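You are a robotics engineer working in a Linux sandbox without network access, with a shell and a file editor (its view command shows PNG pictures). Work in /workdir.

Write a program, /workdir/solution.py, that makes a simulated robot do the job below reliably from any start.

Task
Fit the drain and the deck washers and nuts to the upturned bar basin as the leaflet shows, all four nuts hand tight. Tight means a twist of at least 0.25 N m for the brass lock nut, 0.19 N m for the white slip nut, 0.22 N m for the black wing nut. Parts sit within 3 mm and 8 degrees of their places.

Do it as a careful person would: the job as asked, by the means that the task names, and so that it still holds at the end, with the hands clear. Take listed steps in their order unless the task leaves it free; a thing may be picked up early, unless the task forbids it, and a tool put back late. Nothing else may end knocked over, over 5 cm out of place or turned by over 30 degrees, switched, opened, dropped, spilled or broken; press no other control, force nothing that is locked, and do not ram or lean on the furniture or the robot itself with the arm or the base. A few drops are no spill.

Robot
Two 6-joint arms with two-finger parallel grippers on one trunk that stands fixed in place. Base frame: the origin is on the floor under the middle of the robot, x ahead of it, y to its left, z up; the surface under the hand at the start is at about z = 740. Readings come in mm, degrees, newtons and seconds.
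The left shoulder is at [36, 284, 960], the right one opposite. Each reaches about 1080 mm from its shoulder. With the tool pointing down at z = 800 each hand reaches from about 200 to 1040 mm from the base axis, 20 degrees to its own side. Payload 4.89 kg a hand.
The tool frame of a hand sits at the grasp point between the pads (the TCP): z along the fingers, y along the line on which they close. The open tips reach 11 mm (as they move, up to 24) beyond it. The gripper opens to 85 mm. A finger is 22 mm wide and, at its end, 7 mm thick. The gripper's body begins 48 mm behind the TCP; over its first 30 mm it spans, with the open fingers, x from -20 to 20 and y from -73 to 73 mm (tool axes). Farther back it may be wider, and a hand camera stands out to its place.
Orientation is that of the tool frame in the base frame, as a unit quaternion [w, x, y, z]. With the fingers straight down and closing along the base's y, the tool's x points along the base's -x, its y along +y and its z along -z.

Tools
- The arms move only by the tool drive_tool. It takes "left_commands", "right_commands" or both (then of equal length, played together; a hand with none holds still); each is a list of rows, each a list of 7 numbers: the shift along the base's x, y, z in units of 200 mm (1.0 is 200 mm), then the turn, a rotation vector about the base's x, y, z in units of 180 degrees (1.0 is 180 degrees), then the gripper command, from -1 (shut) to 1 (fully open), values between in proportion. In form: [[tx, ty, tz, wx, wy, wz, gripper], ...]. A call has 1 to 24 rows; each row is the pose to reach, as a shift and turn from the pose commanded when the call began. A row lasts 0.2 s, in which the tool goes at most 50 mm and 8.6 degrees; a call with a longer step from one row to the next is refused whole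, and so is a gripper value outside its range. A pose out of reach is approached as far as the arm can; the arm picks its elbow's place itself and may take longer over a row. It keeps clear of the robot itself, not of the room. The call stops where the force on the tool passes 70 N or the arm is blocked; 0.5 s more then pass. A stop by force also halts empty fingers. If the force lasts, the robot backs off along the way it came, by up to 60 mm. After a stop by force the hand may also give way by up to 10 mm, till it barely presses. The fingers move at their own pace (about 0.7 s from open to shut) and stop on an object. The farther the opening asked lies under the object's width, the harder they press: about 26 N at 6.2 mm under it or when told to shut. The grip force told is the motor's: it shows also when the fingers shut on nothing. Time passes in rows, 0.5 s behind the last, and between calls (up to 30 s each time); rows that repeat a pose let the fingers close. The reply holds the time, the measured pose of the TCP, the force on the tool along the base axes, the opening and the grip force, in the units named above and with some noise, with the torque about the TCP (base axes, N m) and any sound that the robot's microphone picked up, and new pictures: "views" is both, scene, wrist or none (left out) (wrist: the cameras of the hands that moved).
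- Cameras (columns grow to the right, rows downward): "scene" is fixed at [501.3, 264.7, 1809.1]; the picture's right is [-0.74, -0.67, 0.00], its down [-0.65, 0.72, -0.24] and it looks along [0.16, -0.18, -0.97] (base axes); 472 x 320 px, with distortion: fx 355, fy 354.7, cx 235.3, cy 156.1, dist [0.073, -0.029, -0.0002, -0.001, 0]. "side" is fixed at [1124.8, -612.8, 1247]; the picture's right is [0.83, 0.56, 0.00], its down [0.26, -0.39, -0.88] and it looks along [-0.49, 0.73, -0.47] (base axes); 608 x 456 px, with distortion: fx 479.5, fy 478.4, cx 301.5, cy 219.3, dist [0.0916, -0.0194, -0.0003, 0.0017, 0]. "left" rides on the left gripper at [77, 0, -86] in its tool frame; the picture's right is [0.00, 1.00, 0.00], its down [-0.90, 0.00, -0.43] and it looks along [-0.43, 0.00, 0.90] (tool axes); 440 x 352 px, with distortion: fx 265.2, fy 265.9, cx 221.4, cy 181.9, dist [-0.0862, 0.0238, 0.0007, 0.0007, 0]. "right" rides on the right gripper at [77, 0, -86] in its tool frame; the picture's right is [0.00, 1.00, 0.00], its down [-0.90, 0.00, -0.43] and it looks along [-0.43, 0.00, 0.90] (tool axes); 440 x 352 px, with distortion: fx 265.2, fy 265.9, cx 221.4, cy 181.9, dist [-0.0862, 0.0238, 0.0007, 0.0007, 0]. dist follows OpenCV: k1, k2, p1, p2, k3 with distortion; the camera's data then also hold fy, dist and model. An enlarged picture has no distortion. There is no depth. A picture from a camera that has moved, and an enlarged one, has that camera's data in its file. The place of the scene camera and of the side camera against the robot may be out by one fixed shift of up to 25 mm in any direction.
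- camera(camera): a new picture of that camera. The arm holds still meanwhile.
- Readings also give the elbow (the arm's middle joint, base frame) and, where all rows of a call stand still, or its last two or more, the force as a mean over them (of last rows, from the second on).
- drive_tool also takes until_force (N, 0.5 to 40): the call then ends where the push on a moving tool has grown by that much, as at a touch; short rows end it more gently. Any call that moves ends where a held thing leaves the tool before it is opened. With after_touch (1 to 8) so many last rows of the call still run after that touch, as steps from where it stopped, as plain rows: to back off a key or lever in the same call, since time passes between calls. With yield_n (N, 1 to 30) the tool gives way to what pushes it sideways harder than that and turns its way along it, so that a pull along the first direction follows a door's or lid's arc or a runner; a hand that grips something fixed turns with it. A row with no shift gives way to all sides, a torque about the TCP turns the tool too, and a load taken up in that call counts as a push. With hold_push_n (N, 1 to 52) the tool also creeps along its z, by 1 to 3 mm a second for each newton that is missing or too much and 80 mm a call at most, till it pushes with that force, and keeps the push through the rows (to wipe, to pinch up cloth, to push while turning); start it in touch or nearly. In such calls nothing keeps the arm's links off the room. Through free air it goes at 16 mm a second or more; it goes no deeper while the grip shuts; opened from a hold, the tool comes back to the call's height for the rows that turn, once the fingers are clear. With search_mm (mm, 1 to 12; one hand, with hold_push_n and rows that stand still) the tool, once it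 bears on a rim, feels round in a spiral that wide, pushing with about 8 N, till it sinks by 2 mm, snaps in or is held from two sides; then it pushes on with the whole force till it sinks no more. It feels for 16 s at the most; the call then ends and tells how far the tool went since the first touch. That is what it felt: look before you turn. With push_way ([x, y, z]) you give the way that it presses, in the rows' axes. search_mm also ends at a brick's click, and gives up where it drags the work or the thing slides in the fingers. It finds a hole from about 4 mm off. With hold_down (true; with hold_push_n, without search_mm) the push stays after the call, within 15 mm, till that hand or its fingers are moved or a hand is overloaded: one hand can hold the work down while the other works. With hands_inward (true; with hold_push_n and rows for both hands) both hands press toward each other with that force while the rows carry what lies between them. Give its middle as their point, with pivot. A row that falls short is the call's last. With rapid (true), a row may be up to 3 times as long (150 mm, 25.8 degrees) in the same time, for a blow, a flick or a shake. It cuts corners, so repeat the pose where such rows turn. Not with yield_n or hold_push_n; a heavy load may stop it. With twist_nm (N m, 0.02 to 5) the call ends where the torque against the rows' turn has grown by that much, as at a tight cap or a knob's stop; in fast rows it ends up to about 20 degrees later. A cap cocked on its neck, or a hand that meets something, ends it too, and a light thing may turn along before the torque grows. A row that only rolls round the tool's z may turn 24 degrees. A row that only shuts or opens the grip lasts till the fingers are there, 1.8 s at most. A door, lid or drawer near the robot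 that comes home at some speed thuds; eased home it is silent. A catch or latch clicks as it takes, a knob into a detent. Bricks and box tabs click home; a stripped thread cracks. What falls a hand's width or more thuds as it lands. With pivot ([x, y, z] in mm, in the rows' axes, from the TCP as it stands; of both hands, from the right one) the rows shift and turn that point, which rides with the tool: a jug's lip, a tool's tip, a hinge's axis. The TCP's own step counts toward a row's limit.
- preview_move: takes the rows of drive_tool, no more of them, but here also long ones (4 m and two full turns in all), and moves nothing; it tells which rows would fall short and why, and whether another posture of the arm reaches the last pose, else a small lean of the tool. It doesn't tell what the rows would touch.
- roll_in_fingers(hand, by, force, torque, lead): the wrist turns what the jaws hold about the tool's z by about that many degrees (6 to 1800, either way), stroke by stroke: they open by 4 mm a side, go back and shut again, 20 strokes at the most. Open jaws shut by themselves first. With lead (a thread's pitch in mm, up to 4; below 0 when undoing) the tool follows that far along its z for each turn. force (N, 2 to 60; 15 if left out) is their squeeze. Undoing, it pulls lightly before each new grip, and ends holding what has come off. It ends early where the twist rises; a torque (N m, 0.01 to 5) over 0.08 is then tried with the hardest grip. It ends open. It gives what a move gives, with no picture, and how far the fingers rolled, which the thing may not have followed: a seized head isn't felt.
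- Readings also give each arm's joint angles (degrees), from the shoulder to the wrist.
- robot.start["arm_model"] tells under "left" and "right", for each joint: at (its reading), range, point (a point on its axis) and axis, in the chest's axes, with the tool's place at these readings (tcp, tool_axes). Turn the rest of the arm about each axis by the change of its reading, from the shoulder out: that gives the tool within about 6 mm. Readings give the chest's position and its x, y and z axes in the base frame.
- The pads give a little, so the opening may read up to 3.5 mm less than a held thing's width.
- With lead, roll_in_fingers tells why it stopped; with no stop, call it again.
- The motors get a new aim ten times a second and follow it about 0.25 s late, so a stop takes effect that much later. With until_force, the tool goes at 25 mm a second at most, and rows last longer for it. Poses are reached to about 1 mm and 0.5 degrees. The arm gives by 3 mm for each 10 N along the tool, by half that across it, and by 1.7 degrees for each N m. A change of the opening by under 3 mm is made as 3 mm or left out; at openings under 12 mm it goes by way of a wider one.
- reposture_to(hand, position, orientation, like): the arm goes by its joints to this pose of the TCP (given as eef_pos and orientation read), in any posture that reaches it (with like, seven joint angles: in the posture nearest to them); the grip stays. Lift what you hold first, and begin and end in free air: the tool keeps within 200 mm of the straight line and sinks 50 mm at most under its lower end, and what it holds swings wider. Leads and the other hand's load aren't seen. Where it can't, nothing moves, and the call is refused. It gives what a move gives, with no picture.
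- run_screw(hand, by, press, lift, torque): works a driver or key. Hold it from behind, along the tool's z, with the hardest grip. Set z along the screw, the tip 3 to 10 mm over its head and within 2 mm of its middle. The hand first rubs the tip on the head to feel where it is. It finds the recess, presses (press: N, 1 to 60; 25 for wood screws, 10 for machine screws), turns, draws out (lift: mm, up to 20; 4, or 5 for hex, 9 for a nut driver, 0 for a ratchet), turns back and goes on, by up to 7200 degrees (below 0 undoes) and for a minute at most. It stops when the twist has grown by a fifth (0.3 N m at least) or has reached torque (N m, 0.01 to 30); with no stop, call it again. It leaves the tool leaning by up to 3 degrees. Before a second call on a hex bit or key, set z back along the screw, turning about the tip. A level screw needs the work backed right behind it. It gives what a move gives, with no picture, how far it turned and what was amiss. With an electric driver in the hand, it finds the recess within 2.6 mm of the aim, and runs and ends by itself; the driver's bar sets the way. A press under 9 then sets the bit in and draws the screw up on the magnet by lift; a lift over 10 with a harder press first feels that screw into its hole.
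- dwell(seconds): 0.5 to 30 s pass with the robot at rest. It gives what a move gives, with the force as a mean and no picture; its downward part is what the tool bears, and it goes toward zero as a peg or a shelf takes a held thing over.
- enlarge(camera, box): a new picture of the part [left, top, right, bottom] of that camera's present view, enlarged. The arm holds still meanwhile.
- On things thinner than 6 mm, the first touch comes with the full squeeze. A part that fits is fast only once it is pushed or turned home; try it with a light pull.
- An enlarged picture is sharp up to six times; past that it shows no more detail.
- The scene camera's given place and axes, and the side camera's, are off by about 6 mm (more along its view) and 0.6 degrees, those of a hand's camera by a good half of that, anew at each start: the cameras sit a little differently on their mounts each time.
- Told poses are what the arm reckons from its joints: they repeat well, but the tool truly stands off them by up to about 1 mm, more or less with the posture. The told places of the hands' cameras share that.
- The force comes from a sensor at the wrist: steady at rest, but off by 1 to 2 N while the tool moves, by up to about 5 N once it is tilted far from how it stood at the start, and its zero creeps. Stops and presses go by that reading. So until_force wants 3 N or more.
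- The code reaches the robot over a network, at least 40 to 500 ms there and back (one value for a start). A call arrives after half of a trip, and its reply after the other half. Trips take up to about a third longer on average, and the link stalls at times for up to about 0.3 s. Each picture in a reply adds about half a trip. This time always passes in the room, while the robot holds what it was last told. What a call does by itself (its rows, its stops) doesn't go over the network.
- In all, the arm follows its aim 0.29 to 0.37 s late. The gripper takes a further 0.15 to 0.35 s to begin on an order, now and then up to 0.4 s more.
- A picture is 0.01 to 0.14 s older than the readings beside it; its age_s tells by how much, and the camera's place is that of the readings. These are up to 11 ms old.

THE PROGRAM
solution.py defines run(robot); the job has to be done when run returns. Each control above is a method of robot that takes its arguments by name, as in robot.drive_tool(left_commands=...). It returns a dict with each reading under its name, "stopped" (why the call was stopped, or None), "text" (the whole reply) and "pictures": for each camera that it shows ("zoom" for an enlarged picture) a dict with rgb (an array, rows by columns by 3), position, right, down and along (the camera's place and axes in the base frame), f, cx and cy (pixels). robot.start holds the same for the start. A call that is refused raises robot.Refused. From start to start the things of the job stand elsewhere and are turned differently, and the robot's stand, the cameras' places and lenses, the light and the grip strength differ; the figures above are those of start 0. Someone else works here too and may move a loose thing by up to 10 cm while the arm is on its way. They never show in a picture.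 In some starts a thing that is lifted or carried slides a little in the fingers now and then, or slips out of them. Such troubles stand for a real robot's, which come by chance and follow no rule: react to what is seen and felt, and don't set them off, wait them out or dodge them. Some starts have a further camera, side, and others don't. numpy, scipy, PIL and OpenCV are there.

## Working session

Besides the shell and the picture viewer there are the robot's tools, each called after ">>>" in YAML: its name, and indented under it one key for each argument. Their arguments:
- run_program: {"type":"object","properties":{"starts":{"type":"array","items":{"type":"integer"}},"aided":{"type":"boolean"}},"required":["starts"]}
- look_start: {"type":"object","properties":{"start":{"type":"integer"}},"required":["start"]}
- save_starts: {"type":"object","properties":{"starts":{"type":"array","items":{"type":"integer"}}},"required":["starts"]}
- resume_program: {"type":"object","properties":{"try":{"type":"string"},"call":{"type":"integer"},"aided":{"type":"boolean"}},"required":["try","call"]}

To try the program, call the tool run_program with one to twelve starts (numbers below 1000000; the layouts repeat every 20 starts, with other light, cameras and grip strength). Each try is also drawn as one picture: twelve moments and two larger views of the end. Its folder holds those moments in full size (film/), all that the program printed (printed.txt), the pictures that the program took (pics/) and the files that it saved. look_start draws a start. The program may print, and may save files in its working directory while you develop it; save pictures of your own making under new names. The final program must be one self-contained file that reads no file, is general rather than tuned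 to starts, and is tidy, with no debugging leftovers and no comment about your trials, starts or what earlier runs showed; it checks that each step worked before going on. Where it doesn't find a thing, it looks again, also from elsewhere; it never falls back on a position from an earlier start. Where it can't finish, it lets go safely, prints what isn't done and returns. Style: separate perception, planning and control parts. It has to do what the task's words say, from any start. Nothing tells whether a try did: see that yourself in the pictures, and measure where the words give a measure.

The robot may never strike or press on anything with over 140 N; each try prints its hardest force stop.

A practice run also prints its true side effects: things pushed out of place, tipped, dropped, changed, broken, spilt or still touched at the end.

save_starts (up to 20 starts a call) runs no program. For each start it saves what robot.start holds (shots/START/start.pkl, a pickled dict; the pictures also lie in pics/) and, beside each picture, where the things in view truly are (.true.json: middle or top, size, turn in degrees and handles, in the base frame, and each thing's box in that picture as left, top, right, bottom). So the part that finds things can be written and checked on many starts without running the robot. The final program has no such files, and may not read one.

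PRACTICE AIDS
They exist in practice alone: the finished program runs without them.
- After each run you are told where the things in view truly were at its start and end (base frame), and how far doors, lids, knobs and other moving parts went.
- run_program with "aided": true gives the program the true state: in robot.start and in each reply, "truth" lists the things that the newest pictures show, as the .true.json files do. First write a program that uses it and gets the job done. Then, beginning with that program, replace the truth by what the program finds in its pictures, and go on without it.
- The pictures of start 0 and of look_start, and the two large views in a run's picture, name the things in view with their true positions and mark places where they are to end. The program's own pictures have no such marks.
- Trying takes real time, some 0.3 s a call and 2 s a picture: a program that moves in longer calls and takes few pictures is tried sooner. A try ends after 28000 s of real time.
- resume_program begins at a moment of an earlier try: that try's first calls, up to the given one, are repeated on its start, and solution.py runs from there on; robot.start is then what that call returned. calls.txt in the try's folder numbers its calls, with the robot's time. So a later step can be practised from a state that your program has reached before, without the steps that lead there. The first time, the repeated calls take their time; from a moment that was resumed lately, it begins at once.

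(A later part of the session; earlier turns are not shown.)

```bash
cd /workdir && cat src/20_perception.py
```

```text
# ======================================================================================
# Perception
# ======================================================================================

@dataclass(eq=False)
class Ring:
    """A round thing as it was seen: the middle and the outward normal of its top face."""
    kind: Kind
    centre: np.ndarray
    axis: np.ndarray = field(default_factory=UP.copy)
    support: float = 0.0    # the share of its edges that the picture shows
    wings: float = 0.0      # the heading of a wing nut's wings

    @property
    def foot(self):
        return self.centre - self.kind.height * self.axis

    @property
    def middle(self):
        return self.centre - self.kind.height / 2 * self.axis

    @property
    def tilt(self):
        return angle_between(self.axis, UP)

    @property
    def toppled(self):
        return self.tilt > 60.0

    @property
    def inverted(self):
        return self.tilt > 135.0

    def reversed(self):
        return Ring(self.kind, self.foot, -self.axis, self.support)

    def circle(self, radius, count=96, below=0.0):
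        """Points and tangents of a circle about its axis."""
        turn = np.linspace(0.0, 2 * np.pi, count, endpoint=False)
        frame = swing(UP, self.axis)
        spokes = np.c_[np.cos(turn), np.sin(turn), 0 * turn] @ frame.T
        return self.centre - below * self.axis + radius * spokes, np.cross(self.axis, spokes)

    def face_edges(self, eye):
        """Points and tangents of the edges of its upper face.  On a thin ring of one even colour,
        a wall that faces the eye shows its lower edge and not its upper."""
        if self.inverted:
            circles = [self.circle(radius, below=self.kind.height) for radius in (self.kind.flange[0], self.kind.edges[-1])]
        else:
            circles = [self.circle(radius) for radius in self.kind.edges]
        points, tangents = map(np.vstack, zip(*circles))
        if self.kind.rail and self.kind.tint != "steel":
            outward = np.repeat([1.0, -1.0], len(points) // 2)
            facing = outward * (np.cross(tangents, self.axis) * unit(eye - points)).sum(axis=1)
            points = points - np.clip(facing / 0.02, 0.0, 1.0)[:, None] * self.kind.height * self.axis
        return points, tangents

    def side_edges(self, eye):
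        """Points and tangents of the rims and the two flanks that its side shows to an eye."""
        body, height, (flange, thickness) = self.kind.edges[0], self.kind.height, self.kind.flange
        out = np.cross(self.axis, np.cross(eye - self.centre, self.axis))
        turn = np.linspace(-1.0, 1.0, 36)[:, None] * np.arccos(min(0.9, body / np.linalg.norm(out)))
        spokes = np.cos(turn) * unit(out) + np.sin(turn) * np.cross(self.axis, unit(out))
        rims = [(self.centre - below * self.axis + radius * spokes, np.cross(self.axis, spokes))
                for radius, below in ((body, 0.0), (flange, height - thickness), (flange, height))]
        depths = np.linspace(self.kind.wings, height, 30)[:, None]
        radii = np.where(depths > height - thickness, flange, body)
        flanks = [(self.centre - depths * self.axis + radii * spoke, 0 * depths + self.axis) for spoke in spokes[[0, -1]]]
        return tuple(map(np.vstack, zip(*rims, *flanks)))


def told_pose(picture):
    """Where the robot says that the camera of this picture is."""
    left, _, right = np.linalg.svd(np.array([picture["right"], picture["down"], picture["along"]]).T)
    return Pose(np.array(picture["position"], float), left @ right)


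class View:
    """An enlarged (hence undistorted) picture and the place of its camera."""

    def __init__(self, picture, correction=np.zeros(6)):
        self.told = told_pose(picture)
        self.focal = float(picture["f"])
        self.middle = np.array([picture["cx"], picture["cy"]], float)
        self.rgb = np.asarray(picture["rgb"], np.float32)
        self.correct(correction)
        smooth = cv2.GaussianBlur(np.sqrt(self.rgb + 4.0), (0, 0), 1.0)
        self.slopes = [cv2.Sobel(smooth, cv2.CV_32F, dx, 1 - dx) / 8 for dx in (1, 0)]
        self.grain = max(0.012, float(np.median(np.linalg.norm(self.slopes[0], axis=2))))

    def correct(self, correction):
        """Apply a shift and a turn of the camera on its mount."""
        self.camera = Pose(self.told.to_base(correction[:3]), self.told.R @ rotation(correction[3:]))

    def project(self, points):
        local = self.camera.to_local(points)
        return local[..., :2] / np.maximum(local[..., 2:], 1.0) * self.focal + self.middle

    def on_level(self, pixels, z):
        """Where the rays of these pixels meet a level plane."""
        rays = np.c_[(np.asarray(pixels, float) - self.middle) / self.focal, np.ones(len(pixels))] @ self.camera.R.T
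        return self.camera.p + rays * ((z - self.camera.p[2]) / np.minimum(rays[:, 2:], -0.2))

    def shows(self, pixels, margin=2.0):
        size = np.array(self.rgb.shape[1::-1]) - 1
        return np.all((pixels >= margin) & (pixels <= size - margin), axis=-1)

    def pixels_per_mm(self, point):
        return self.focal / np.linalg.norm(point - self.camera.p)

    @staticmethod
    def sample(image, pixels):
        grid = np.ascontiguousarray(pixels, np.float32)
        values = cv2.remap(image, grid if grid.ndim == 3 else grid[None], None, cv2.INTER_LINEAR,
                           borderMode=cv2.BORDER_REPLICATE)
        return values if grid.ndim == 3 else values[0]

    def colour_at(self, points):
        return np.median(self.sample(self.rgb, self.project(points)), axis=0) + 2.0

    def slope_along(self, pixels, normals):
        """The colour gradient at these pixels, in the given directions."""
        return sum(self.sample(self.slopes[i], pixels) * normals[..., i, None] for i in range(2))

    def outline(self, ring, whole=False):
        """Pixels of the ring's edges, and the edges' normals in the picture.  They are those of
        its upper face or, if it lies on its side, of that; the whole outline has both."""
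        lying = ring.toppled and not ring.inverted
        edges = [] if lying else [ring.face_edges(self.camera.p)]
        if lying or whole and ring.kind.flange and not ring.inverted:
            edges.append(ring.side_edges(self.camera.p))
        points, tangents = map(np.vstack, zip(*edges))
        pixels = self.project(points)
        along = unit(self.project(points + 0.01 * tangents) - pixels + 1e-12)
        return pixels, np.c_[along[:, 1], -along[:, 0]]

    def edge_field(self, plane):
        """For each pixel of a resampled picture, its edge's normal as a complex number of twice that
        angle; its length goes from 0 for no edge to 1 for a clear one."""
        smooth = cv2.GaussianBlur(np.sqrt(plane + 4.0), (0, 0), 0.9)
        slope = (cv2.Sobel(smooth, cv2.CV_32F, 1, 0) + 1j * cv2.Sobel(smooth, cv2.CV_32F, 0, 1)) / 8
        doubled = (slope * slope).sum(axis=2)
        return doubled / (np.abs(doubled) + (3 * self.grain) ** 2)


def edge_points(view, ring, reach, whole=False):
    """For points round the ring's edges, the strongest edge within reach (pixels) in the picture."""
    pixels, normals = view.outline(ring, whole)
    steps = np.linspace(-reach, reach, 21)
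    strength = np.linalg.norm(view.slope_along(pixels[:, None] + steps[:, None] * normals[:, None],
                                               normals[:, None]), axis=2)
    peaks = (strength[:, 1:-1] >= strength[:, :-2]) & (strength[:, 1:-1] > strength[:, 2:])
    best = np.argmax(peaks * strength[:, 1:-1] * (1 - 0.5 * (steps[1:-1] / reach) ** 2), axis=1) + 1
    rows = np.arange(len(pixels))
    before, peak, after = (strength[rows, best + k] for k in (-1, 0, 1))
    offset = steps[best] + (steps[1] - steps[0]) * 0.5 * (before - after) / np.minimum(before - 2 * peak + after, -1e-9)
    found = pixels + np.clip(offset, -reach, reach)[:, None] * normals
    across = np.linalg.norm(view.slope_along(found, normals[:, ::-1] * [1, -1]), axis=1)
    good = peaks[rows, best - 1] & (peak > 2.5 * view.grain) & (across < 0.6 * peak) & view.shows(pixels, reach)
    return found, normals, good


def edge_misses(view, ring, edges, whole=False):
    found, normals, good = edges
    return ((view.outline(ring, whole)[0] - found) * normals).sum(axis=1)[good]


def edge_support(view, ring, whole=False):
    """The share of the ring's edges that the picture shows."""
    scale = view.pixels_per_mm(ring.centre)
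    edges = edge_points(view, ring, max(2.0, 0.6 * scale), whole)
    return float(np.sum(np.abs(edge_misses(view, ring, edges, whole)) < max(0.7, 0.3 * scale)) / len(edges[2]))


def fit_ring(view, guess, level_doubt=5.0, tilt_doubt=0.01, reach=1.5):
    """Pull a ring onto its edges in the picture.  The doubts say how far its height and its
    tilt may be from the guess; reach (mm) how far its edges may be."""
    frame = swing(UP, guess.axis)
    scale = view.pixels_per_mm(guess.centre)
    noise = max(0.4, 0.1 * scale)

    def ring_at(x):
        shift = x[:3] if guess.toppled else frame @ x[:3]
        return Ring(guess.kind, guess.centre + shift, frame @ rotation([x[3], x[4], 0.0]) @ UP)

    x = np.zeros(5)
    prior = np.diag(1 / np.array([20.0, 20.0, level_doubt, tilt_doubt, tilt_doubt]) ** 2)
    for share in (1.0, 1.0, 0.7, 0.5, 0.4):
        window = max(2.0, reach * share * scale)
        edges = edge_points(view, ring_at(x), window)
        if edges[2].sum() < 12:
            return Ring(guess.kind, guess.centre, guess.axis)
        misses = edge_misses(view, ring_at(x), edges)
        jacobian = np.array([edge_misses(view, ring_at(x + 0.01 * e), edges) - misses for e in np.eye(5)]).T / 0.01
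        step = np.zeros(5)
        for width in (0.5 * window, 0.25 * window, max(noise, 0.15 * window)):
            weights = 0.1 / noise ** 2 / (1 + ((misses + jacobian @ step) / width) ** 2) ** 2
            step = -np.linalg.solve(jacobian.T @ (weights[:, None] * jacobian) + prior,
                                    jacobian.T @ (weights * misses) + prior @ x)
        x = x + step
    ring = ring_at(x)
    ring.support = edge_support(view, ring)
    return ring


def tint_matches(view, ring):
    """Whether the ring's face has the colour of its kind."""
    kind = ring.kind
    level = Ring(kind, ring.foot if ring.inverted else ring.middle) if ring.toppled else ring
    red, green, blue = view.colour_at(level.circle(12.0 if ring.toppled else kind.face, 48)[0])
    around = view.colour_at(level.circle(kind.radius + (14.0 if ring.toppled else 7.0), 48)[0])[1]
    bore = view.colour_at(ring.circle(0.7 * kind.edges[-1], 48)[0])
    grey = blue > 0.72 * red
    yellow = blue < 0.65 * green and red < 1.7 * green
    dark_bore = bore[1] < 0.7 * green
    return {"black": grey and green < 0.75 * around,
            "white": grey and green > 0.85 * around,
            "steel": grey and green > 0.4 * around,
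            "red": red > 1.6 * green and blue > 0.55 * green,
            "brass": yellow,
            "chrome": ring.inverted or grey if ring.toppled else bore[1] < 1.1 * around,
            "steel bore": grey and dark_bore,
            "brass bore": yellow and dark_bore}[kind.tint]


def ring_peaks(view, guess, span, count):
    """Places in the guess's plane, within span of it, where the picture has edges like the ring's."""
    cell = float(np.clip(0.8 / view.pixels_per_mm(guess.centre), 0.35, 0.9))
    half = int((span + guess.kind.edges[0] + 3) / cell)
    frame = swing(UP, guess.axis)
    across, down = np.meshgrid(*[np.arange(-half, half + 1) * cell] * 2)
    pixels = view.project(guess.centre + across[..., None] * frame[:, 0] + down[..., None] * frame[:, 1])
    edges = view.edge_field(view.sample(view.rgb, pixels)) * view.shows(pixels)

    size = int((guess.kind.edges[0] + 3) / cell)
    x, y = np.meshgrid(*[np.arange(-size, size + 1) * cell] * 2)
    band = sum(np.exp(-0.5 * ((np.hypot(x, y) - radius) / 0.5) ** 2) / radius for radius in guess.kind.edges)
    turn = 2 * np.arctan2(y, x)
    score = sum(cv2.filter2D(np.float32(part), -1, np.float32(band * wave(turn) / band.sum()))
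                for part, wave in ((edges.real, np.cos), (edges.imag, np.sin)))
    score[np.hypot(across, down) > span] = 0
    rings = []
    for _ in range(count):
        row, column = np.unravel_index(np.argmax(score), score.shape)
        if score[row, column] < 0.2:
            break
        centre = guess.centre + across[row, column] * frame[:, 0] + down[row, column] * frame[:, 1]
        rings.append(Ring(guess.kind, centre, guess.axis, float(score[row, column])))
        cv2.circle(score, (int(column), int(row)), int(0.4 * guess.kind.edges[0] / cell), 0, -1)
    return rings


def find_rings(view, guess, span, count=1, level_doubt=6.0, tilt_doubt=8.0):
    """Rings of the guess's kind near it, the clearest first.  Their support is the mean of how
    well the template matched and how much of their edges the fit found."""
    rings = []
    for peak in ring_peaks(view, guess, span, count + 2):
        if peak.support < 0.4 or not tint_matches(view, peak):
            continue
        ring = fit_ring(view, peak, level_doubt, tilt_doubt)
        ring.support = (ring.support + peak.support) / 2
        if view.shows(view.outline(ring)[0]).mean() > 0.85 and tint_matches(view, ring):
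            rings.append(ring)
    return apart(rings)[:count]


def apart(rings):
    """The clearest of the rings that are too near each other to be different things."""
    kept = []
    for ring in sorted(rings, key=lambda r: -r.support):
        if all(flat_distance(ring.centre, other.centre) > 25.0 for other in kept):
            kept.append(ring)
    return kept


def measure_ring(view, guess, span=12.0, level_doubt=3.0, tilt_doubt=0.01, any_tint=False):
    """The ring in a close picture, or None.  Unless its level is sure, its template is tried at
    several distances; where it is found at about the guess's level, it is drawn toward that level."""
    sure = level_doubt < 1.0
    sight = unit(guess.centre - view.camera.p)
    step = 0.5 * np.linalg.norm(guess.centre - view.camera.p) / guess.kind.edges[0]
    best = None
    for farther in (0.0,) if sure else (0.0, step, -step, 2.2 * step, -2.2 * step):
        for peak in ring_peaks(view, Ring(guess.kind, guess.centre + farther * sight, guess.axis), span, 2):
            ring = fit_ring(view, peak, level_doubt if sure else 20.0, tilt_doubt, reach=1.0)
            if (any_tint or tint_matches(view, ring)) and (best is None or ring.support > best.support):
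                best = ring
        if best is not None and best.support > 0.7:
            break
    if best is None or best.support < 0.4:
        return None
    sight = best.centre - view.camera.p
    level = best.centre + sight * ((guess.centre - best.centre) @ best.axis) / (sight @ best.axis)
    if np.linalg.norm(level - best.centre) < 0.5 * step:
        return fit_ring(view, Ring(best.kind, level, best.axis), level_doubt, tilt_doubt, reach=0.6)
    return best


def resting(kind, point, axis):
    """A part with this axis that rests on a level surface, its middle over point."""
    rise = kind.height / 2 * abs(axis[2]) + (kind.flange or kind.edges)[0] * np.hypot(axis[0], axis[1])
    return Ring(kind, point + rise * UP + kind.height / 2 * axis, axis)


def resting_poses(kind, point):
    """Ways in which a part may have come to rest on a point: upright, leaning, lying or inverted."""
    leans = [(0.0, 360.0), (14.0, 60.0), (27.0, 30.0), (40.0, 30.0)]
    if kind.topples:
        leans += [(90.0, 400.0 / kind.height), (179.0, 360.0)]
    return [resting(kind, point, rotation(tilt * direction(yaw)) @ UP)
            for tilt, step in leans for yaw in np.arange(0.0, 360.0, step)]


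def match_poses(view, guesses, span):
    """The best fitting of these poses of a part, each shifted across the picture within span; or None."""
    shrink = min(1.0, 1.3 / view.pixels_per_mm(guesses[0].middle))
    reach = int(span * shrink * view.pixels_per_mm(guesses[0].middle))
    plane = cv2.resize(view.rgb, None, fx=shrink, fy=shrink, interpolation=cv2.INTER_AREA)
    windows = sliding_window_view(np.pad(view.edge_field(plane), 2 * reach), (2 * reach + 1,) * 2)
    peaks = []
    for guess in guesses:
        pixels, normals = view.outline(guess, whole=True)
        columns, rows = np.clip(np.rint((pixels + 0.5) * shrink - 0.5) + reach, 0, np.array(windows.shape[1::-1]) - 1).astype(int).T
        score = np.tensordot(np.complex64((normals @ [1, -1j]) ** 2), windows[rows, columns], 1).real / len(pixels)
        shift = (np.array(np.unravel_index(np.argmax(score), score.shape)[::-1]) - reach) / shrink
        middle = view.on_level([view.project(guess.middle) + shift], guess.middle[2])[0]
        peaks.append(Ring(guess.kind, guess.centre + middle - guess.middle, guess.axis, score.max()))
    rings = []
    for peak in sorted(peaks, key=lambda ring: -ring.support)[:6]:
        ring = fit_ring(view, peak, 5.0, 6.0, reach=2.0)
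        ring.support = edge_support(view, ring, whole=True)
        rings.append(ring)
    return max((ring for ring in rings if tint_matches(view, ring)), key=lambda ring: ring.support, default=None)


def flange_last(view, tube):
    """A lying tube, turned so that its foot is the end that shows more edges across it: the flange."""
    along, across = np.meshgrid(np.arange(-9.0, 9.0, 0.2), np.arange(-24.0, 24.0, 0.4))
    patch = 12.0 * UP + along[..., None] * tube.axis + across[..., None] * unit(np.cross(UP, tube.axis))
    marks = []
    for end in (tube.centre, tube.foot):
        plane = cv2.GaussianBlur(np.sqrt(view.sample(view.rgb, view.project(end + patch)) + 4.0), (0, 0), 1.0)
        marks.append(np.minimum(np.linalg.norm(np.diff(plane, axis=1), axis=2), 0.3).mean())
    debug("ends", marks[1] / marks[0])
    return tube if marks[1] > marks[0] else tube.reversed()


def new_spots(before, after, level):
    """Pixels of a wide picture round which it has edges that an earlier one lacks, the most first."""
    rows, columns = np.indices(after.rgb.shape[:2])
    pixels = before.project(after.on_level(np.c_[columns.ravel(), rows.ravel()], level)).reshape(*rows.shape, 2)
    old, new = (np.linalg.norm(np.hypot(*view.slopes), axis=2) for view in (before, after))
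    old = before.sample(cv2.dilate(old, np.ones((5, 5))), pixels)
    fresh = (new > 1.5 * old + 3.0 * after.grain + 0.05) & before.shows(pixels)
    count, labels = cv2.connectedComponents(cv2.dilate(fresh.astype(np.uint8), np.ones((19, 19))))
    spots = [np.argwhere(fresh & (labels == label))[:, ::-1] for label in range(1, count)]
    return [(spot.min(axis=0) + spot.max(axis=0)) / 2 for spot in sorted(spots, key=len, reverse=True) if len(spot) > 50]


def calibrate_camera(views, rings, level):
    """The shift and turn of a hand camera on its mount that make one ring, seen from several poses
    of the hand, stand in one place at about this level.  Gives them, the place and the worst miss."""
    seen = [view.camera.to_local(ring.centre) for view, ring in zip(views, rings)]

    def misses(x):
        found = []
        for view, local in zip(views, seen):
            view.correct(x[:6])
            miss = swing(local, UP) @ (view.camera.to_local(x[6:]) - local)
            found.append(miss * [1.0, 1.0, 50.0 / np.linalg.norm(local)])
        return np.array(found)

    def residuals(x):
        return np.r_[misses(x).ravel() / 0.3, x[:3] / 4.0, x[3:6] / 0.5, (x[8] - level) / 0.6]

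    x = least_squares(residuals, np.r_[np.zeros(6), rings[-1].centre], loss="soft_l1", f_scale=2.0).x
    return x[:6], x[6:], float(np.linalg.norm(misses(x), axis=1).max())


def wing_heading(view, nut):
    """The heading of a wing nut's wings, and how clearly they show."""
    level = Ring(nut.kind, nut.centre - 2.5 * nut.axis, nut.axis)
    shade = np.mean([view.sample(view.rgb, view.project(level.circle(radius, 120)[0]))[:, 1]
                     for radius in (18.0, 19.0, 20.0)], axis=0)
    lighter = np.maximum(shade[:60], shade[60:])
    dark = np.clip(1 - lighter / np.median(lighter), 0.0, None) ** 2
    spokes = level.circle(1.0, 120)[0][:60] - level.centre
    doubled = dark @ np.exp(2j * np.arctan2(spokes[:, 1], spokes[:, 0]))
    return float(np.degrees(np.angle(doubled)) / 2), float(np.sqrt(dark.max()))


def rail_heading(view, ring):
    """The heading of the straight edges under a ring: that of the rail on which it lies."""
    across, down = np.meshgrid(*[np.arange(-45.0, 45.0, 0.5)] * 2)
    pixels = view.project(ring.foot + np.dstack([across, down, 0 * across]))
    plane = cv2.GaussianBlur(np.sqrt(view.sample(view.rgb, pixels) + 4.0), (0, 0), 1.2)
    slope = (cv2.Sobel(plane, cv2.CV_32F, 1, 0) + 1j * cv2.Sobel(plane, cv2.CV_32F, 0, 1)).sum(axis=2)
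    radius = np.hypot(across, down)
    clear = (radius > ring.kind.edges[0] + 4) | (radius < ring.kind.edges[-1] - 4)
    votes = np.abs(slope) * (clear & view.shows(pixels) & (radius < 45))
    turn = np.degrees(np.angle(slope))
    tally = [(votes * (np.abs(wrap(turn - normal, 180.0)) < 4)).sum() for normal in range(0, 180, 2)]
    return float(wrap(2 * np.argmax(tally) + 90.0, 180.0))


def find_parts(view, floor, kinds):
    """Spots in a wide picture where a ring of these kinds may stand upright: for each, the rings
    that it may be, the clearest first."""
    height, width = view.rgb.shape[:2]
    found = []
    for kind in kinds:
        corners = view.on_level([[0, 0], [width, 0], [0, height], [width, height]], floor + kind.lying_height)
        middle = corners.mean(axis=0)
        span = min(300.0, np.linalg.norm(corners - middle, axis=1).max())
        found += [ring for ring in find_rings(view, Ring(kind, middle), span, 2) if ring.support > 0.42]
    spots = []
    for ring in sorted(found, key=lambda r: -r.support):
        near = 8.0 * view.pixels_per_mm(ring.centre)
        same = [spot for spot in spots if np.linalg.norm(view.project(ring.centre) - view.project(spot[0].centre)) < near]
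        if same:
            same[0].append(ring)
        else:
            spots.append([ring])
    return spots


def unchanged(before, after):
    """Whether two lists of rings show the same things in the same places."""
    return len(before) == len(after) and all(
        any(old.kind is new.kind and np.linalg.norm(old.centre - new.centre) < 9.0 for new in after) for old in before)


def match_layout(points, sightings):
    """The shift and turn on the table that take most points on to one of their sightings, or None."""
    best, most = None, 1.0
    for i, j in combinations(range(len(points)), 2):
        for a, b in product(sightings[i], sightings[j]):
            turn = wrap(heading(b - a) - heading(points[j] - points[i]))
            matrix = rotation(turn * UP)
            move = Pose(((a + b) - matrix @ (points[i] + points[j])) * [0.5, 0.5, 0.0], matrix)
            hits = sum(any(flat_distance(move.to_base(point), seen) < 6.0 for seen in found)
                       for point, found in zip(points, sightings))
            if hits - abs(turn) / 60.0 > most:
                best, most = move, hits - abs(turn) / 60.0
    return best


class TableMap:
    """Which cells of the table's plane were in view, and which of them showed bare wood."""
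    CELL = 5.0

    def __init__(self, level):
        x, y = np.meshgrid(np.arange(350.0, 1200.0, self.CELL), np.arange(-800.0, 800.0, self.CELL))
        self.cells = np.dstack([x, y, np.full_like(x, level)])
        self.seen, self.bare = np.zeros((2, *x.shape), bool)

    def enter(self, view):
        pixels = view.project(self.cells)
        smooth = cv2.blur(view.rgb, (3, 3)) + 4.0
        greyness = smooth[..., 2] / smooth[..., 0]
        limit = np.clip(1.4 * np.percentile(greyness, 8), 0.6, 0.85)
        self.seen |= view.shows(pixels)
        self.bare |= view.shows(pixels) & (view.sample(greyness, pixels) < limit)

    def clear_cells(self, radius):
        """The cells with bare table this far round them."""
        room = cv2.distanceTransform(self.bare.astype(np.uint8), cv2.DIST_L2, 5) * self.CELL
        return self.cells[::3, ::3][room[::3, ::3] > radius]

    def covered_patch(self, within):
        """The cells of the largest broad patch, within this mask, where something covers the table."""
        covered = cv2.morphologyEx((self.seen & ~self.bare & within).astype(np.uint8), cv2.MORPH_OPEN, np.ones((15, 5)))
        count, labels, stats, _ = cv2.connectedComponentsWithStats(covered)
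        if count < 2:
            return None
        return self.cells[labels == 1 + np.argmax(stats[1:, cv2.CC_STAT_AREA])]
```

```bash
cd /workdir && cat src/30_planning.py
```

```text
# ======================================================================================
# Planning
# ======================================================================================

CAMERA_ON_TOOL = np.array([77.0, 0.0, -86.0])
FULL_GAP = 85.0
CRUISE = 120.0          # hands and their loads cross the table this high at least


def tip_reach(gap):
    """How far the finger tips stand beyond the TCP at this opening."""
    return float(np.sqrt(57.5 ** 2 - (gap / 2 - 5.5) ** 2) - 33.0)


def box_points(xs, ys, zs, spacing=9.0):
    axes = [np.linspace(low, high, int(np.ceil(abs(high - low) / spacing)) + 1) for low, high in (xs, ys, zs)]
    grid = np.stack(np.meshgrid(*axes, indexing="ij"), axis=-1)
    skin = np.ones(grid.shape[:3], bool)
    skin[1:-1, 1:-1, 1:-1] = False
    return grid[skin]


@lru_cache(maxsize=None)
def hand_points(gap):
    """Points on the skin of a hand with this opening, in its tool frame."""
    tip, half = tip_reach(gap), gap / 2
    knuckle, heel = half + 31.0, 62.5 + gap / 11
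    link = [[x, knuckle + (heel - knuckle) * s, tip - 47.0 - 58.0 * s]
            for x in (-12.0, 0.0, 12.0) for s in np.linspace(0.0, 1.0, 8)]
    finger = np.vstack([box_points((-11, 11), (half, half + 7.5), (tip - 6, tip), 5.5),
                        box_points((-11, 11), (half, half + 14), (tip - 37, tip - 7)),
                        box_points((-19, 19), (half - 3, half + 12), (tip - 52, tip - 42), 13.0), link])
    turn = np.radians(np.arange(0, 360, 30))
    wrist = [[42 * np.cos(t), 42 * np.sin(t), z] for t in turn for z in (-95.0, -130.0, -170.0, -210.0)]
    return np.vstack([finger, finger * [1, -1, 1], wrist,
                      box_points((-20, 20), (-25, 25), (-80, -48), 13.0),
                      box_points((62, 100), (-14, 14), (-121, -85), 13.0),
                      box_points((-58, -35), (-18, 18), (-127, -82), 13.0)])


def ring_points(ring):
    """Points on the skin of a round thing."""
    levels = np.linspace(0.0, ring.kind.height, int(ring.kind.height / 20) + 2)
    return np.vstack([ring.circle(ring.kind.radius, 12, below)[0] for below in levels])


class Kinematics:
    """Which poses an arm reaches, in the posture that it starts in."""
    ROLL_LIMIT = 170.0

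    def __init__(self, start, side):
        model = start["arm_model"][side]
        chest = Pose(np.array(start["chest position"], float), np.array(start["chest axes"], float).T)
        point, axis = chest.to_base(model["point"]), np.array(model["axis"]) @ chest.R.T
        tool = Pose(chest.to_base(model["tcp"]), chest.R @ np.array(model["tool_axes"]).T)
        wrist = point[6] + axis[6] * ((point[5] - point[6]) @ axis[6])
        across = axis[1]
        self.base = point[0]
        self.hand_length = float(np.linalg.norm(tool.p - wrist))
        self.wrist_length = float(np.linalg.norm(wrist - point[5]))
        self.side_offset = float((wrist - self.base) @ across)
        self.length = sum(np.linalg.norm(np.cross(point[b] - point[a], across)) for a, b in ((1, 3), (3, 4)))
        self.wrist_sign = np.sign((wrist - point[5]) @ np.cross(tool.R[:, 2], across))
        self.roll_sign = np.sign(axis[6] @ tool.R[:, 2])
        self.roll_zero = 0.0
        self.roll_zero = model["at"][6] - self.posture(tool)[1]

    def wrist(self, pose):
        """The middles of the last two wrist joints and the axis of the elbow; or None where the
        arm is too near to a singular posture."""
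        last = pose.p - self.hand_length * pose.R[:, 2]
        out = flat_distance(last, self.base)
        if out < 200.0:
            return None
        across = direction(heading(last - self.base) - np.degrees(np.arcsin(self.side_offset / out)) + 90.0)
        link = self.wrist_sign * np.cross(pose.R[:, 2], across)
        return None if np.linalg.norm(link) < 0.35 else (last, last - self.wrist_length * unit(link), across)

    def posture(self, pose):
        """How much reach is to spare at this pose (below 0: not reached), and the last joint's angle."""
        joints = self.wrist(pose)
        if joints is None:
            return -1.0, 0.0
        last, before, across = joints
        span = np.linalg.norm(np.cross(before - self.base, across))
        link = (last - before) @ pose.R
        roll = np.degrees(np.arctan2(link[1], -link[0]))
        return min(self.length - span, span - 200.0), wrap(self.roll_zero + self.roll_sign * roll)

    def wrist_is_clear(self, scene, pose):
        """Whether the housings of the wrist keep off everything at this pose, which it reaches."""
        last, before, across = self.wrist(pose)
        middles = np.array([last, before, before - self.side_offset * across])
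        return min(scene.distances(middles).min(), middles[:, 2].min() - scene.floor) > 65.0

    def reaches(self, poses, spare=10.0):
        """Whether the arm can go through these poses, one after the other."""
        slack, roll = np.array([self.posture(pose) for pose in poses]).T
        return bool(slack.min() >= spare and np.abs(roll).max() <= self.ROLL_LIMIT
                    and np.all(np.abs(np.diff(roll)) < 120.0))


def slab_distance(side, top, rounding=0.0):
    """The distance from a prism, given those from its side and from its top."""
    side, top = side + rounding, top + rounding
    return np.hypot(np.maximum(side, 0), np.maximum(top, 0)) + np.minimum(np.maximum(side, top), 0) - rounding


def oblong_distance(u, v, half_u, half_v, rounding=0.0):
    return slab_distance(np.abs(u) - half_u, np.abs(v) - half_v, rounding)


def ring_distance(ring, points):
    along = (points - ring.centre) @ ring.axis
    out = np.linalg.norm(points - ring.centre - along[:, None] * ring.axis, axis=1)
    top = DRAIN_RIM if ring.kind is DRAIN else 0.0
    return slab_distance(out - ring.kind.radius, np.maximum(along - top, -along - ring.kind.height))


class Scene:
    """What is known to stand on the table, and how near to it a hand would come."""

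    def __init__(self):
        self.floor = TABLE_Z
        self.drain, self.shanks = None, []
        self.loose = []         # parts that are not fitted
        self.fitted = []
        self.rails = []         # a ring that lay on it and a heading each
        self.leaflet = None     # the x of its foot and the y of its two sides

    @property
    def basin(self):
        toward = heading(np.mean([shank.centre for shank in self.shanks], axis=0) - self.drain.centre)
        return Pose(np.r_[self.drain.centre[:2], self.floor], rotation(toward * UP))

    def cap_of(self, post):
        """The uppermost of a post and the parts on it."""
        return max([post] + [ring for ring in self.fitted if flat_distance(ring.centre, post.centre) < 20.0],
                   key=lambda ring: ring.centre[2])

    def burden_on(self, part):
        """Another part that lies or leans on this one, or None."""
        for ring in self.loose:
            raised = ring.tilt > 8.0 or ring.centre[2] > self.floor + ring.kind.lying_height + 6.0
            if ring is not part and raised and ring.centre[2] > part.centre[2] - 2.0 \
                    and flat_distance(ring.centre, part.centre) < ring.kind.radius + part.kind.radius + 3.0:
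                return ring
        return None

    def ground(self, point):
        """The place under a point at which a falling part comes to rest: on the bowl, deck or table."""
        u, v, _ = self.basin.to_local(point) if self.drain else (np.inf, np.inf, 0.0)
        height = (BOWL_HEIGHT if abs(u) < BOWL_U - 15.0 and abs(v) < BOWL_V - 15.0 else
                  DECK_HEIGHT if DECK_U[0] < u < DECK_U[1] and abs(v) < DECK_V else 0.0)
        return np.r_[point[:2], self.floor + height]

    def ground_seen(self, view, pixel):
        """The place on the bowl, deck or table that a pixel shows."""
        high, low = (view.on_level([pixel], self.floor + level + 10.0)[0] for level in (BOWL_HEIGHT, 0.0))
        return self.ground(high if self.ground(high)[2] > self.floor + DECK_HEIGHT else low)

    def may_hold(self, ring):
        """Whether a loose part can be there: not in the air, in the basin or in a fitted part."""
        over = ring_points(ring)[:, 2].min() - self.ground(ring.middle)[2]
        return -12.0 < over < 35.0 and all(ring_distance(other, ring.middle[None])[0] > 8.0 for other in self.fitted)

    def distances(self, points, ignore=()):
        """The distance of each point from the nearest thing but the table."""
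        x, y, height = points[:, 0], points[:, 1], points[:, 2] - self.floor
        found = [np.full(len(points), 500.0)]
        if self.drain is not None:
            u, v, _ = self.basin.to_local(points).T
            taper = 0.06 * height
            found += [slab_distance(oblong_distance(u, v, BOWL_U - taper, BOWL_V - taper, 25.0), height - BOWL_HEIGHT, 14.0),
                      slab_distance(oblong_distance(u - np.mean(DECK_U), v, np.ptp(DECK_U) / 2, DECK_V), height - DECK_HEIGHT),
                      slab_distance(oblong_distance(u, v, 112.0, DECK_V - 2), height - DECK_HEIGHT - 12.0)]
        for ring in filter(None, [self.drain] + self.shanks + self.fitted + self.loose):
            if ring not in ignore:
                found.append(ring_distance(ring, points))
        for ring, yaw in self.rails:
            u, v, _ = Pose(ring.centre, rotation(yaw * UP)).to_local(points).T
            found.append(slab_distance(oblong_distance(u, v, ring.kind.rail, RAIL_HALF_WIDTH), height - RAIL_HEIGHT))
        if self.leaflet is not None:
            foot, right, left = self.leaflet
            found.append(np.max([right - y, y - left, 0.87 * (foot - x) + 0.5 * height, height - 280.0], axis=0))
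        return np.min(found, axis=0)

    def clearance(self, poses, points, ignore=()):
        """How near these points of a hand come to anything, the table too, in these poses."""
        placed = np.vstack([pose.to_base(points) for pose in poses])
        return float(min(self.distances(placed, ignore).min(), placed[:, 2].min() - self.floor + 4.0))


def line(start, end, step=40.0, turn_step=8.0, laps=0):
    """Evenly spaced poses after start up to end.  The hand turns about the vertical by the
    shorter way, plus so many laps."""
    twist = wrap(end.yaw - start.yaw) + 360.0 * laps
    lean = rotvec_of(rotation(-twist * UP) @ end.R @ start.R.T)
    count = int(max(1, np.ceil(np.linalg.norm(end.p - start.p) / step),
                    np.ceil(np.linalg.norm(np.r_[abs(twist) + abs(lean[2]), lean[:2]]) / turn_step)))
    return [Pose(start.p + s * (end.p - start.p), rotation(s * twist * UP) @ rotation(s * lean) @ start.R)
            for s in np.arange(1, count + 1) / count]


def plan_route(scene, kinematics, start, goal, points, margin=20.0):
    """Corner poses of a free way from start to goal, each with the laps of the leg to it; or None.
    The hand rises over all loose things, crosses over and comes down; where it can't reach so
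    far at that height, it draws in."""
    hang = max(pose.p[2] - pose.to_base(points)[:, 2].min() for pose in (start, goal))
    cruise = scene.floor + CRUISE + hang
    heights = max(start.p[2], goal.p[2], cruise) + np.arange(0.0, 330.0, 22.0)
    crossings = ([raised(kinematics, pose, height, spare) for pose in (start, goal)]
                 for spare, height in product((4.0, 60.0, 130.0, 220.0), heights))
    for ends in chain([[start, goal]] if min(start.p[2], goal.p[2]) >= cruise else [], crossings):
        if None in ends:
            continue
        laps = next((n for n in (0, 1, -1) if kinematics.reaches([ends[0]] + line(*ends, laps=n), spare=3.0)), None)
        if laps is None or scene.clearance([ends[0]] + line(*ends, step=14.0, laps=laps), points) < margin:
            continue
        if all(scene.clearance(line(a, b, step=14.0), points) >= min(0.6 * margin, scene.clearance([a], points) - 2.0)
               for a, b in zip((start, goal), ends)):
            return [(ends[0], 0), (ends[1], laps), (goal, 0)]
    return None


def raised(kinematics, pose, height, spare):
    """The pose brought to this height, and drawn in until the arm has this much reach to spare."""
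    inward = unit((kinematics.base - pose.p) * [1, 1, 0])
    for back in np.arange(0.0, 360.0, 15.0):
        candidate = pose.shifted((height - pose.p[2]) * UP + back * inward)
        if kinematics.posture(candidate)[0] >= spare:
            return candidate
    return None


def hand_at(point, axes, in_tool):
    """The pose with these axes in which the given point of the tool frame lies at point."""
    return Pose(np.asarray(point, float) - axes @ np.asarray(in_tool, float), axes)


def hand_for(held, centre, yaw):
    """The pose that puts a held ring (given in the tool frame) upright with its top at centre."""
    upright = tool_axes(yaw) @ swing(held.axis, -UP)
    return hand_at(centre, upright, held.centre)


def grip_point(kind, pitch):
    """Where the middle of a gripped part's top face lies in the tool frame."""
    sine, cosine = np.sin(np.radians(pitch)), np.cos(np.radians(pitch))
    back = (kind.depth - 11.0 * abs(sine) * (kind.depth > 8)) / cosine
    return np.array([0.0, kind.offset, tip_reach(kind.width) - back])


def grasp_pose(ring, yaw, pitch):
    """A toppled part is taken about its middle, the others under their top face."""
    if ring.toppled:
        return hand_at(ring.centre - 0.45 * ring.kind.height * ring.axis, tool_axes(yaw, pitch),
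                       (tip_reach(ring.kind.width) - 8.0) * UP)
    return hand_at(ring.centre, swing(UP, ring.axis) @ tool_axes(yaw, pitch), grip_point(ring.kind, pitch))


def sees(scene, pose, ring, held=None):
    """Whether the camera of a hand in this pose has a free view of the ring's top face."""
    eye = pose.to_base(CAMERA_ON_TOOL)
    rim = ring.circle(ring.kind.edges[0] + 1.0, 8)[0]
    local = pose.to_local(rim) - CAMERA_ON_TOOL
    lean = np.degrees(np.arctan2(-local[:, 0], local[:, 2]))
    if lean.min() < -4.0 or lean.max() > 55.0:
        return False
    rays = np.vstack([rim + s * (eye - rim) for s in np.linspace(0.12, 0.9, 30)])
    if held is not None and ring_distance(held, pose.to_local(rays)).min() < 4.5:
        return False
    return bool(scene.distances(rays, ignore=[ring]).min() > 0.0)


def by_size(limit, step):
    """0, step, -step, 2 step ... up to limit."""
    return sorted(np.arange(-limit, limit + step / 2, step), key=abs)


def calibration_poses(scene, kinematics, ring, points, leeway):
    """Poses from which to see a ring near and far, to either side, turned and pitched; or None.
    Each may be higher than wanted by up to leeway."""
    wanted = [(0, 0, (0, 0, 200)), (0, 0, (60, 55, 95)), (0, 0, (60, -55, 95)), (0, 24, (0, 0, 80)),
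              (0, 0, (0, 0, 60)), (80, 0, (0, 0, 60)), (-80, 0, (0, 0, 60))]
    poses = []
    for yaw, pitch, at in wanted:
        options = (hand_at(ring.centre, tool_axes(yaw + turn, pitch), at + higher * UP)
                   for higher, turn in product(np.arange(0.0, leeway + 1.0, 30.0), (0.0, 25.0, -25.0)))
        poses.append(next((pose for pose in options if kinematics.reaches([pose]) and sees(scene, pose, ring)
                           and scene.clearance([pose], points) > 25.0), None))
        if poses[-1] is None:
            return None
    return poses


def looking_poses(scene, kinematics, ring, points, yaws, places=((20.0, 0.0, 65.0), (20.0, 0.0, 110.0))):
    """Poses from which the camera sees a ring from close by, at one of these places in the tool frame."""
    for pitch, place, yaw in product((0.0, 15.0, 30.0, 45.0), places, yaws):
        pose = hand_at(ring.centre, tool_axes(yaw, pitch), place)
        if kinematics.reaches([pose]) and sees(scene, pose, ring) and scene.clearance([pose], points) > 20.0:
            yield pose


HOVER = 55.0            # how far over its grasp a hand stops to look
PITCHES = (0.0, 12.0, -12.0, 22.0, -22.0, 30.0)
TIPPING_PITCHES = (45.0, -45.0, 0.0)    # taken at one slant and put down at the other, a part makes a quarter turn


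@dataclass(frozen=True)
class Grasp:
    yaw: float
    pitch: float
    opening: float
    shallow: float      # how far short of their usual depth the fingers may meet what the part lies on
    cost: float


def approach(ring):
    """The direction from which the fingers come down on a part."""
    return UP if ring.toppled else ring.axis


def grasp_yaws(ring, pitch):
    """The yaws at which a part can be taken, each with a cost.  The hand leans toward the top of a
    lying part, and an upright wing nut is taken between its wings."""
    if ring.toppled and not ring.inverted:
        return [(wrap(heading(ring.axis) + turn), 0.0) for turn, sign in ((180.0, 1), (0.0, -1)) if sign * pitch >= 0]
    if ring.kind.wings and not ring.toppled:
        return [(wrap(ring.wings + half + off), abs(off) / 10.0) for half in (0.0, 180.0) for off in by_size(20.0, 10.0)]
    return [(yaw, 0.0) for yaw in by_size(160.0, 10.0)]


def plan_grasp(scene, kinematics, ring, pitch, failed=()):
    """The best way to take a loose part at this pitch, or None.  Yaws that failed are avoided."""
    kind, best = ring.kind, None
    if kind.offset and pitch:
        return None
    slacks = (28.0, 20.0, 14.0) if ring.toppled else (7.0,) if kind.offset else (14.0, 7.0)
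    thin = kind.depth - kind.height + 1.5
    shallows = (0.0, 4.0) if ring.toppled else (3.0,) if kind.offset else (0.0, thin) if thin > 0 else (0.0,)
    for (yaw, dislike), slack, shallow in product(grasp_yaws(ring, pitch), slacks, shallows):
        pose = grasp_pose(ring, yaw, pitch).shifted(shallow * approach(ring))
        way = [pose.shifted(height * approach(ring)) for height in (HOVER, 0.6 * HOVER, 0.3 * HOVER, 0.0)]
        if not kinematics.reaches(way[::3]) or not kinematics.wrist_is_clear(scene, pose):
            continue
        room = min(scene.clearance(way, hand_points(kind.width + slack), [ring]),
                   scene.clearance([pose], hand_points(kind.width), [ring]))
        cost = (dislike + abs(yaw) / 60.0 + (slacks[0] - slack) / 3.0 + 2.0 * shallow - min(room, 6.5)
                + 3.0 * (not sees(scene, way[0], ring))
                + sum(4.0 for other in failed if abs(wrap(yaw - other, 180.0)) < 25.0))
        if room > 1.5 and (best is None or cost < best.cost):
            best = Grasp(yaw, pitch, kind.width + slack, shallow, cost)
    return best


def set_down_poses(scene, kinematics, held, points, place):
    """Ways to put a held part on a place, each the ring as it then rests and the hand's pose.  It
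    goes down upright if its top points toward the wrist at all, and else on its side."""
    upright = held.axis[2] < -0.4
    turned = swing(held.axis, -UP if upright else unit(held.axis * [1, 1, 0]))
    for yaw in by_size(150.0, 50.0):
        axes = tool_axes(yaw) @ turned
        ring = resting(held.kind, place, axes @ held.axis)
        pose = hand_at(ring.centre, axes, held.centre)
        if kinematics.reaches([pose, pose.shifted(60.0 * UP)], 30.0) and kinematics.wrist_is_clear(scene, pose) \
                and scene.clearance([pose.shifted(12.0 * UP)], points) > 10.0:
            yield ring, pose


def as_gripped(kind, pitch):
    """The ring, in the tool frame, that a grasp at this pitch should give."""
    return Ring(kind, grip_point(kind, pitch), tool_axes(0.0, pitch).T @ UP)


def over_post(scene, held, post, height, yaw):
    """The pose in which a held ring is in line with the post, its foot this high over the table."""
    return hand_for(held, np.r_[post.centre[:2], scene.floor + height + held.kind.height], yaw)


def sighting_pose(scene, kinematics, held, post, step, yaw):
    """A pose near the post from which the camera sees it past the held part; or None."""
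    points = np.vstack([hand_points(held.kind.width), ring_points(held)])
    for ahead, lift in sorted(product((0.0, 15.0, 30.0, 45.0, 60.0), (18.0, 30.0, 45.0, 70.0)), key=sum):
        pose = over_post(scene, held, post, step.entry + lift, yaw).shifted(ahead * direction(yaw))
        if kinematics.reaches([pose]) and sees(scene, pose, post, held) and scene.clearance([pose], points) > 12.0:
            return pose
    return None


def plan_seat(scene, kinematics, held, post, step):
    """The yaw in which to put a held part on its post, and how low the hand can take it; or None."""
    best, least = None, np.inf
    hands = [hand_points(held.kind.width + extra) for extra in (0.0, 9.0)]
    for yaw in by_size(160.0, 20.0):
        top = over_post(scene, held, post, step.entry + 18.0, yaw)
        if not kinematics.reaches([top]):
            continue
        room, low = np.inf, None
        for height in np.arange(step.entry + 6.0, step.seat - 1.0, -1.0):
            pose = over_post(scene, held, post, height, yaw)
            if min(scene.clearance([pose], hand) for hand in hands) < 1.5 or not kinematics.reaches([pose]):
                break
            low, room = height, min(room, scene.clearance([pose], hands[1][hands[1][:, 2] < -25.0]))
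        if low is None or low > step.carry:
            continue
        cost = abs(yaw) / 60.0 + (low - step.seat) / 3.0 - min(room, 20.0) / 3.0
        if cost < least and sighting_pose(scene, kinematics, held, post, step, yaw) is not None:
            best, least = (yaw, low), cost
    return best


TURNING_PITCHES = (0.0, 12.0, 22.0, 48.0, 56.0)


@dataclass(frozen=True)
class Strokes:
    """How a hand turns a nut: at this pitch, from yaw first down to yaw last, again and again."""
    kind: Kind
    pitch: float
    first: float = 0.0
    last: float = 0.0

    @property
    def opening(self):
        return 2 * self.kind.radius + 10.0

    @property
    def rate(self):
        """The turn of one row: a hand that only rolls may go faster."""
        return 8.0 if self.pitch else 22.0

    def pose(self, top, yaw):
        in_tool = grip_point(self.kind, self.pitch) - (5.0 if self.pitch > 30.0 else 0.0) * UP
        return hand_at(top, tool_axes(yaw, self.pitch), in_tool)


def plan_strokes(scene, kinematics, nut, step, pitch):
    """The longest strokes at this pitch that stay clear of everything, or None."""
    grip = Strokes(nut.kind, pitch)
    tops = [nut.centre, np.r_[nut.centre[:2], scene.floor + step.seat + nut.kind.height]]
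    hands = np.vstack([hand_points(nut.kind.width), hand_points(grip.opening)])
    limit = 350.0 if pitch < 30.0 else 80.0
    runs = [[]]
    for yaw in np.arange(-limit, limit + 1.0, 10.0):
        poses = [grip.pose(top, yaw) for top in tops]
        if kinematics.reaches([grip.pose(tops[0], yaw - 10.0)] + poses) and scene.clearance(poses, hands, [nut]) > 2.0:
            runs[-1].append(yaw)
        else:
            runs.append([])
    run = max(runs, key=lambda yaws: len(yaws) - abs(sum(yaws)) / 1e5)
    least, most = (180.0, 180.0) if nut.kind is WING_NUT else (60.0, 240.0 if pitch == 0.0 else 140.0)
    if not run or run[-1] - run[0] < least:
        return None
    span = min(most, run[-1] - run[0])
    middle = np.clip(0.0, run[0] + span / 2, run[-1] - span / 2) if pitch else np.mean(run)
    return Strokes(nut.kind, pitch, middle + span / 2, middle - span / 2)


def touch_pose(ring, yaw, pitch):
    """The pose in which both finger tips stand on the ring's top face."""
    return hand_at(ring.centre, tool_axes(yaw, pitch), (11.0 * np.sign(pitch), 0.0, tip_reach(ring.kind.touch)))


def plan_touch(scene, kinematics, ring, pitch, near_yaw):
    """The yaw, as near to the given one as may be, in which to touch the ring's top face; or None."""
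    hand = hand_points(ring.kind.touch)
    for turn in by_size(180.0, 15.0):
        pose = touch_pose(ring, wrap(near_yaw + turn), pitch)
        way = [pose.shifted(12.0 * UP - back * pose.R[:, 2]) for back in (45.0, 25.0, 0.0)] + [pose.shifted(2.0 * UP)]
        if kinematics.reaches(way) and scene.clearance(way, hand) > 1.0 and scene.clearance(way, hand[hand[:, 2] < -30.0]) > 6.0:
            return pose.yaw
    return None
```

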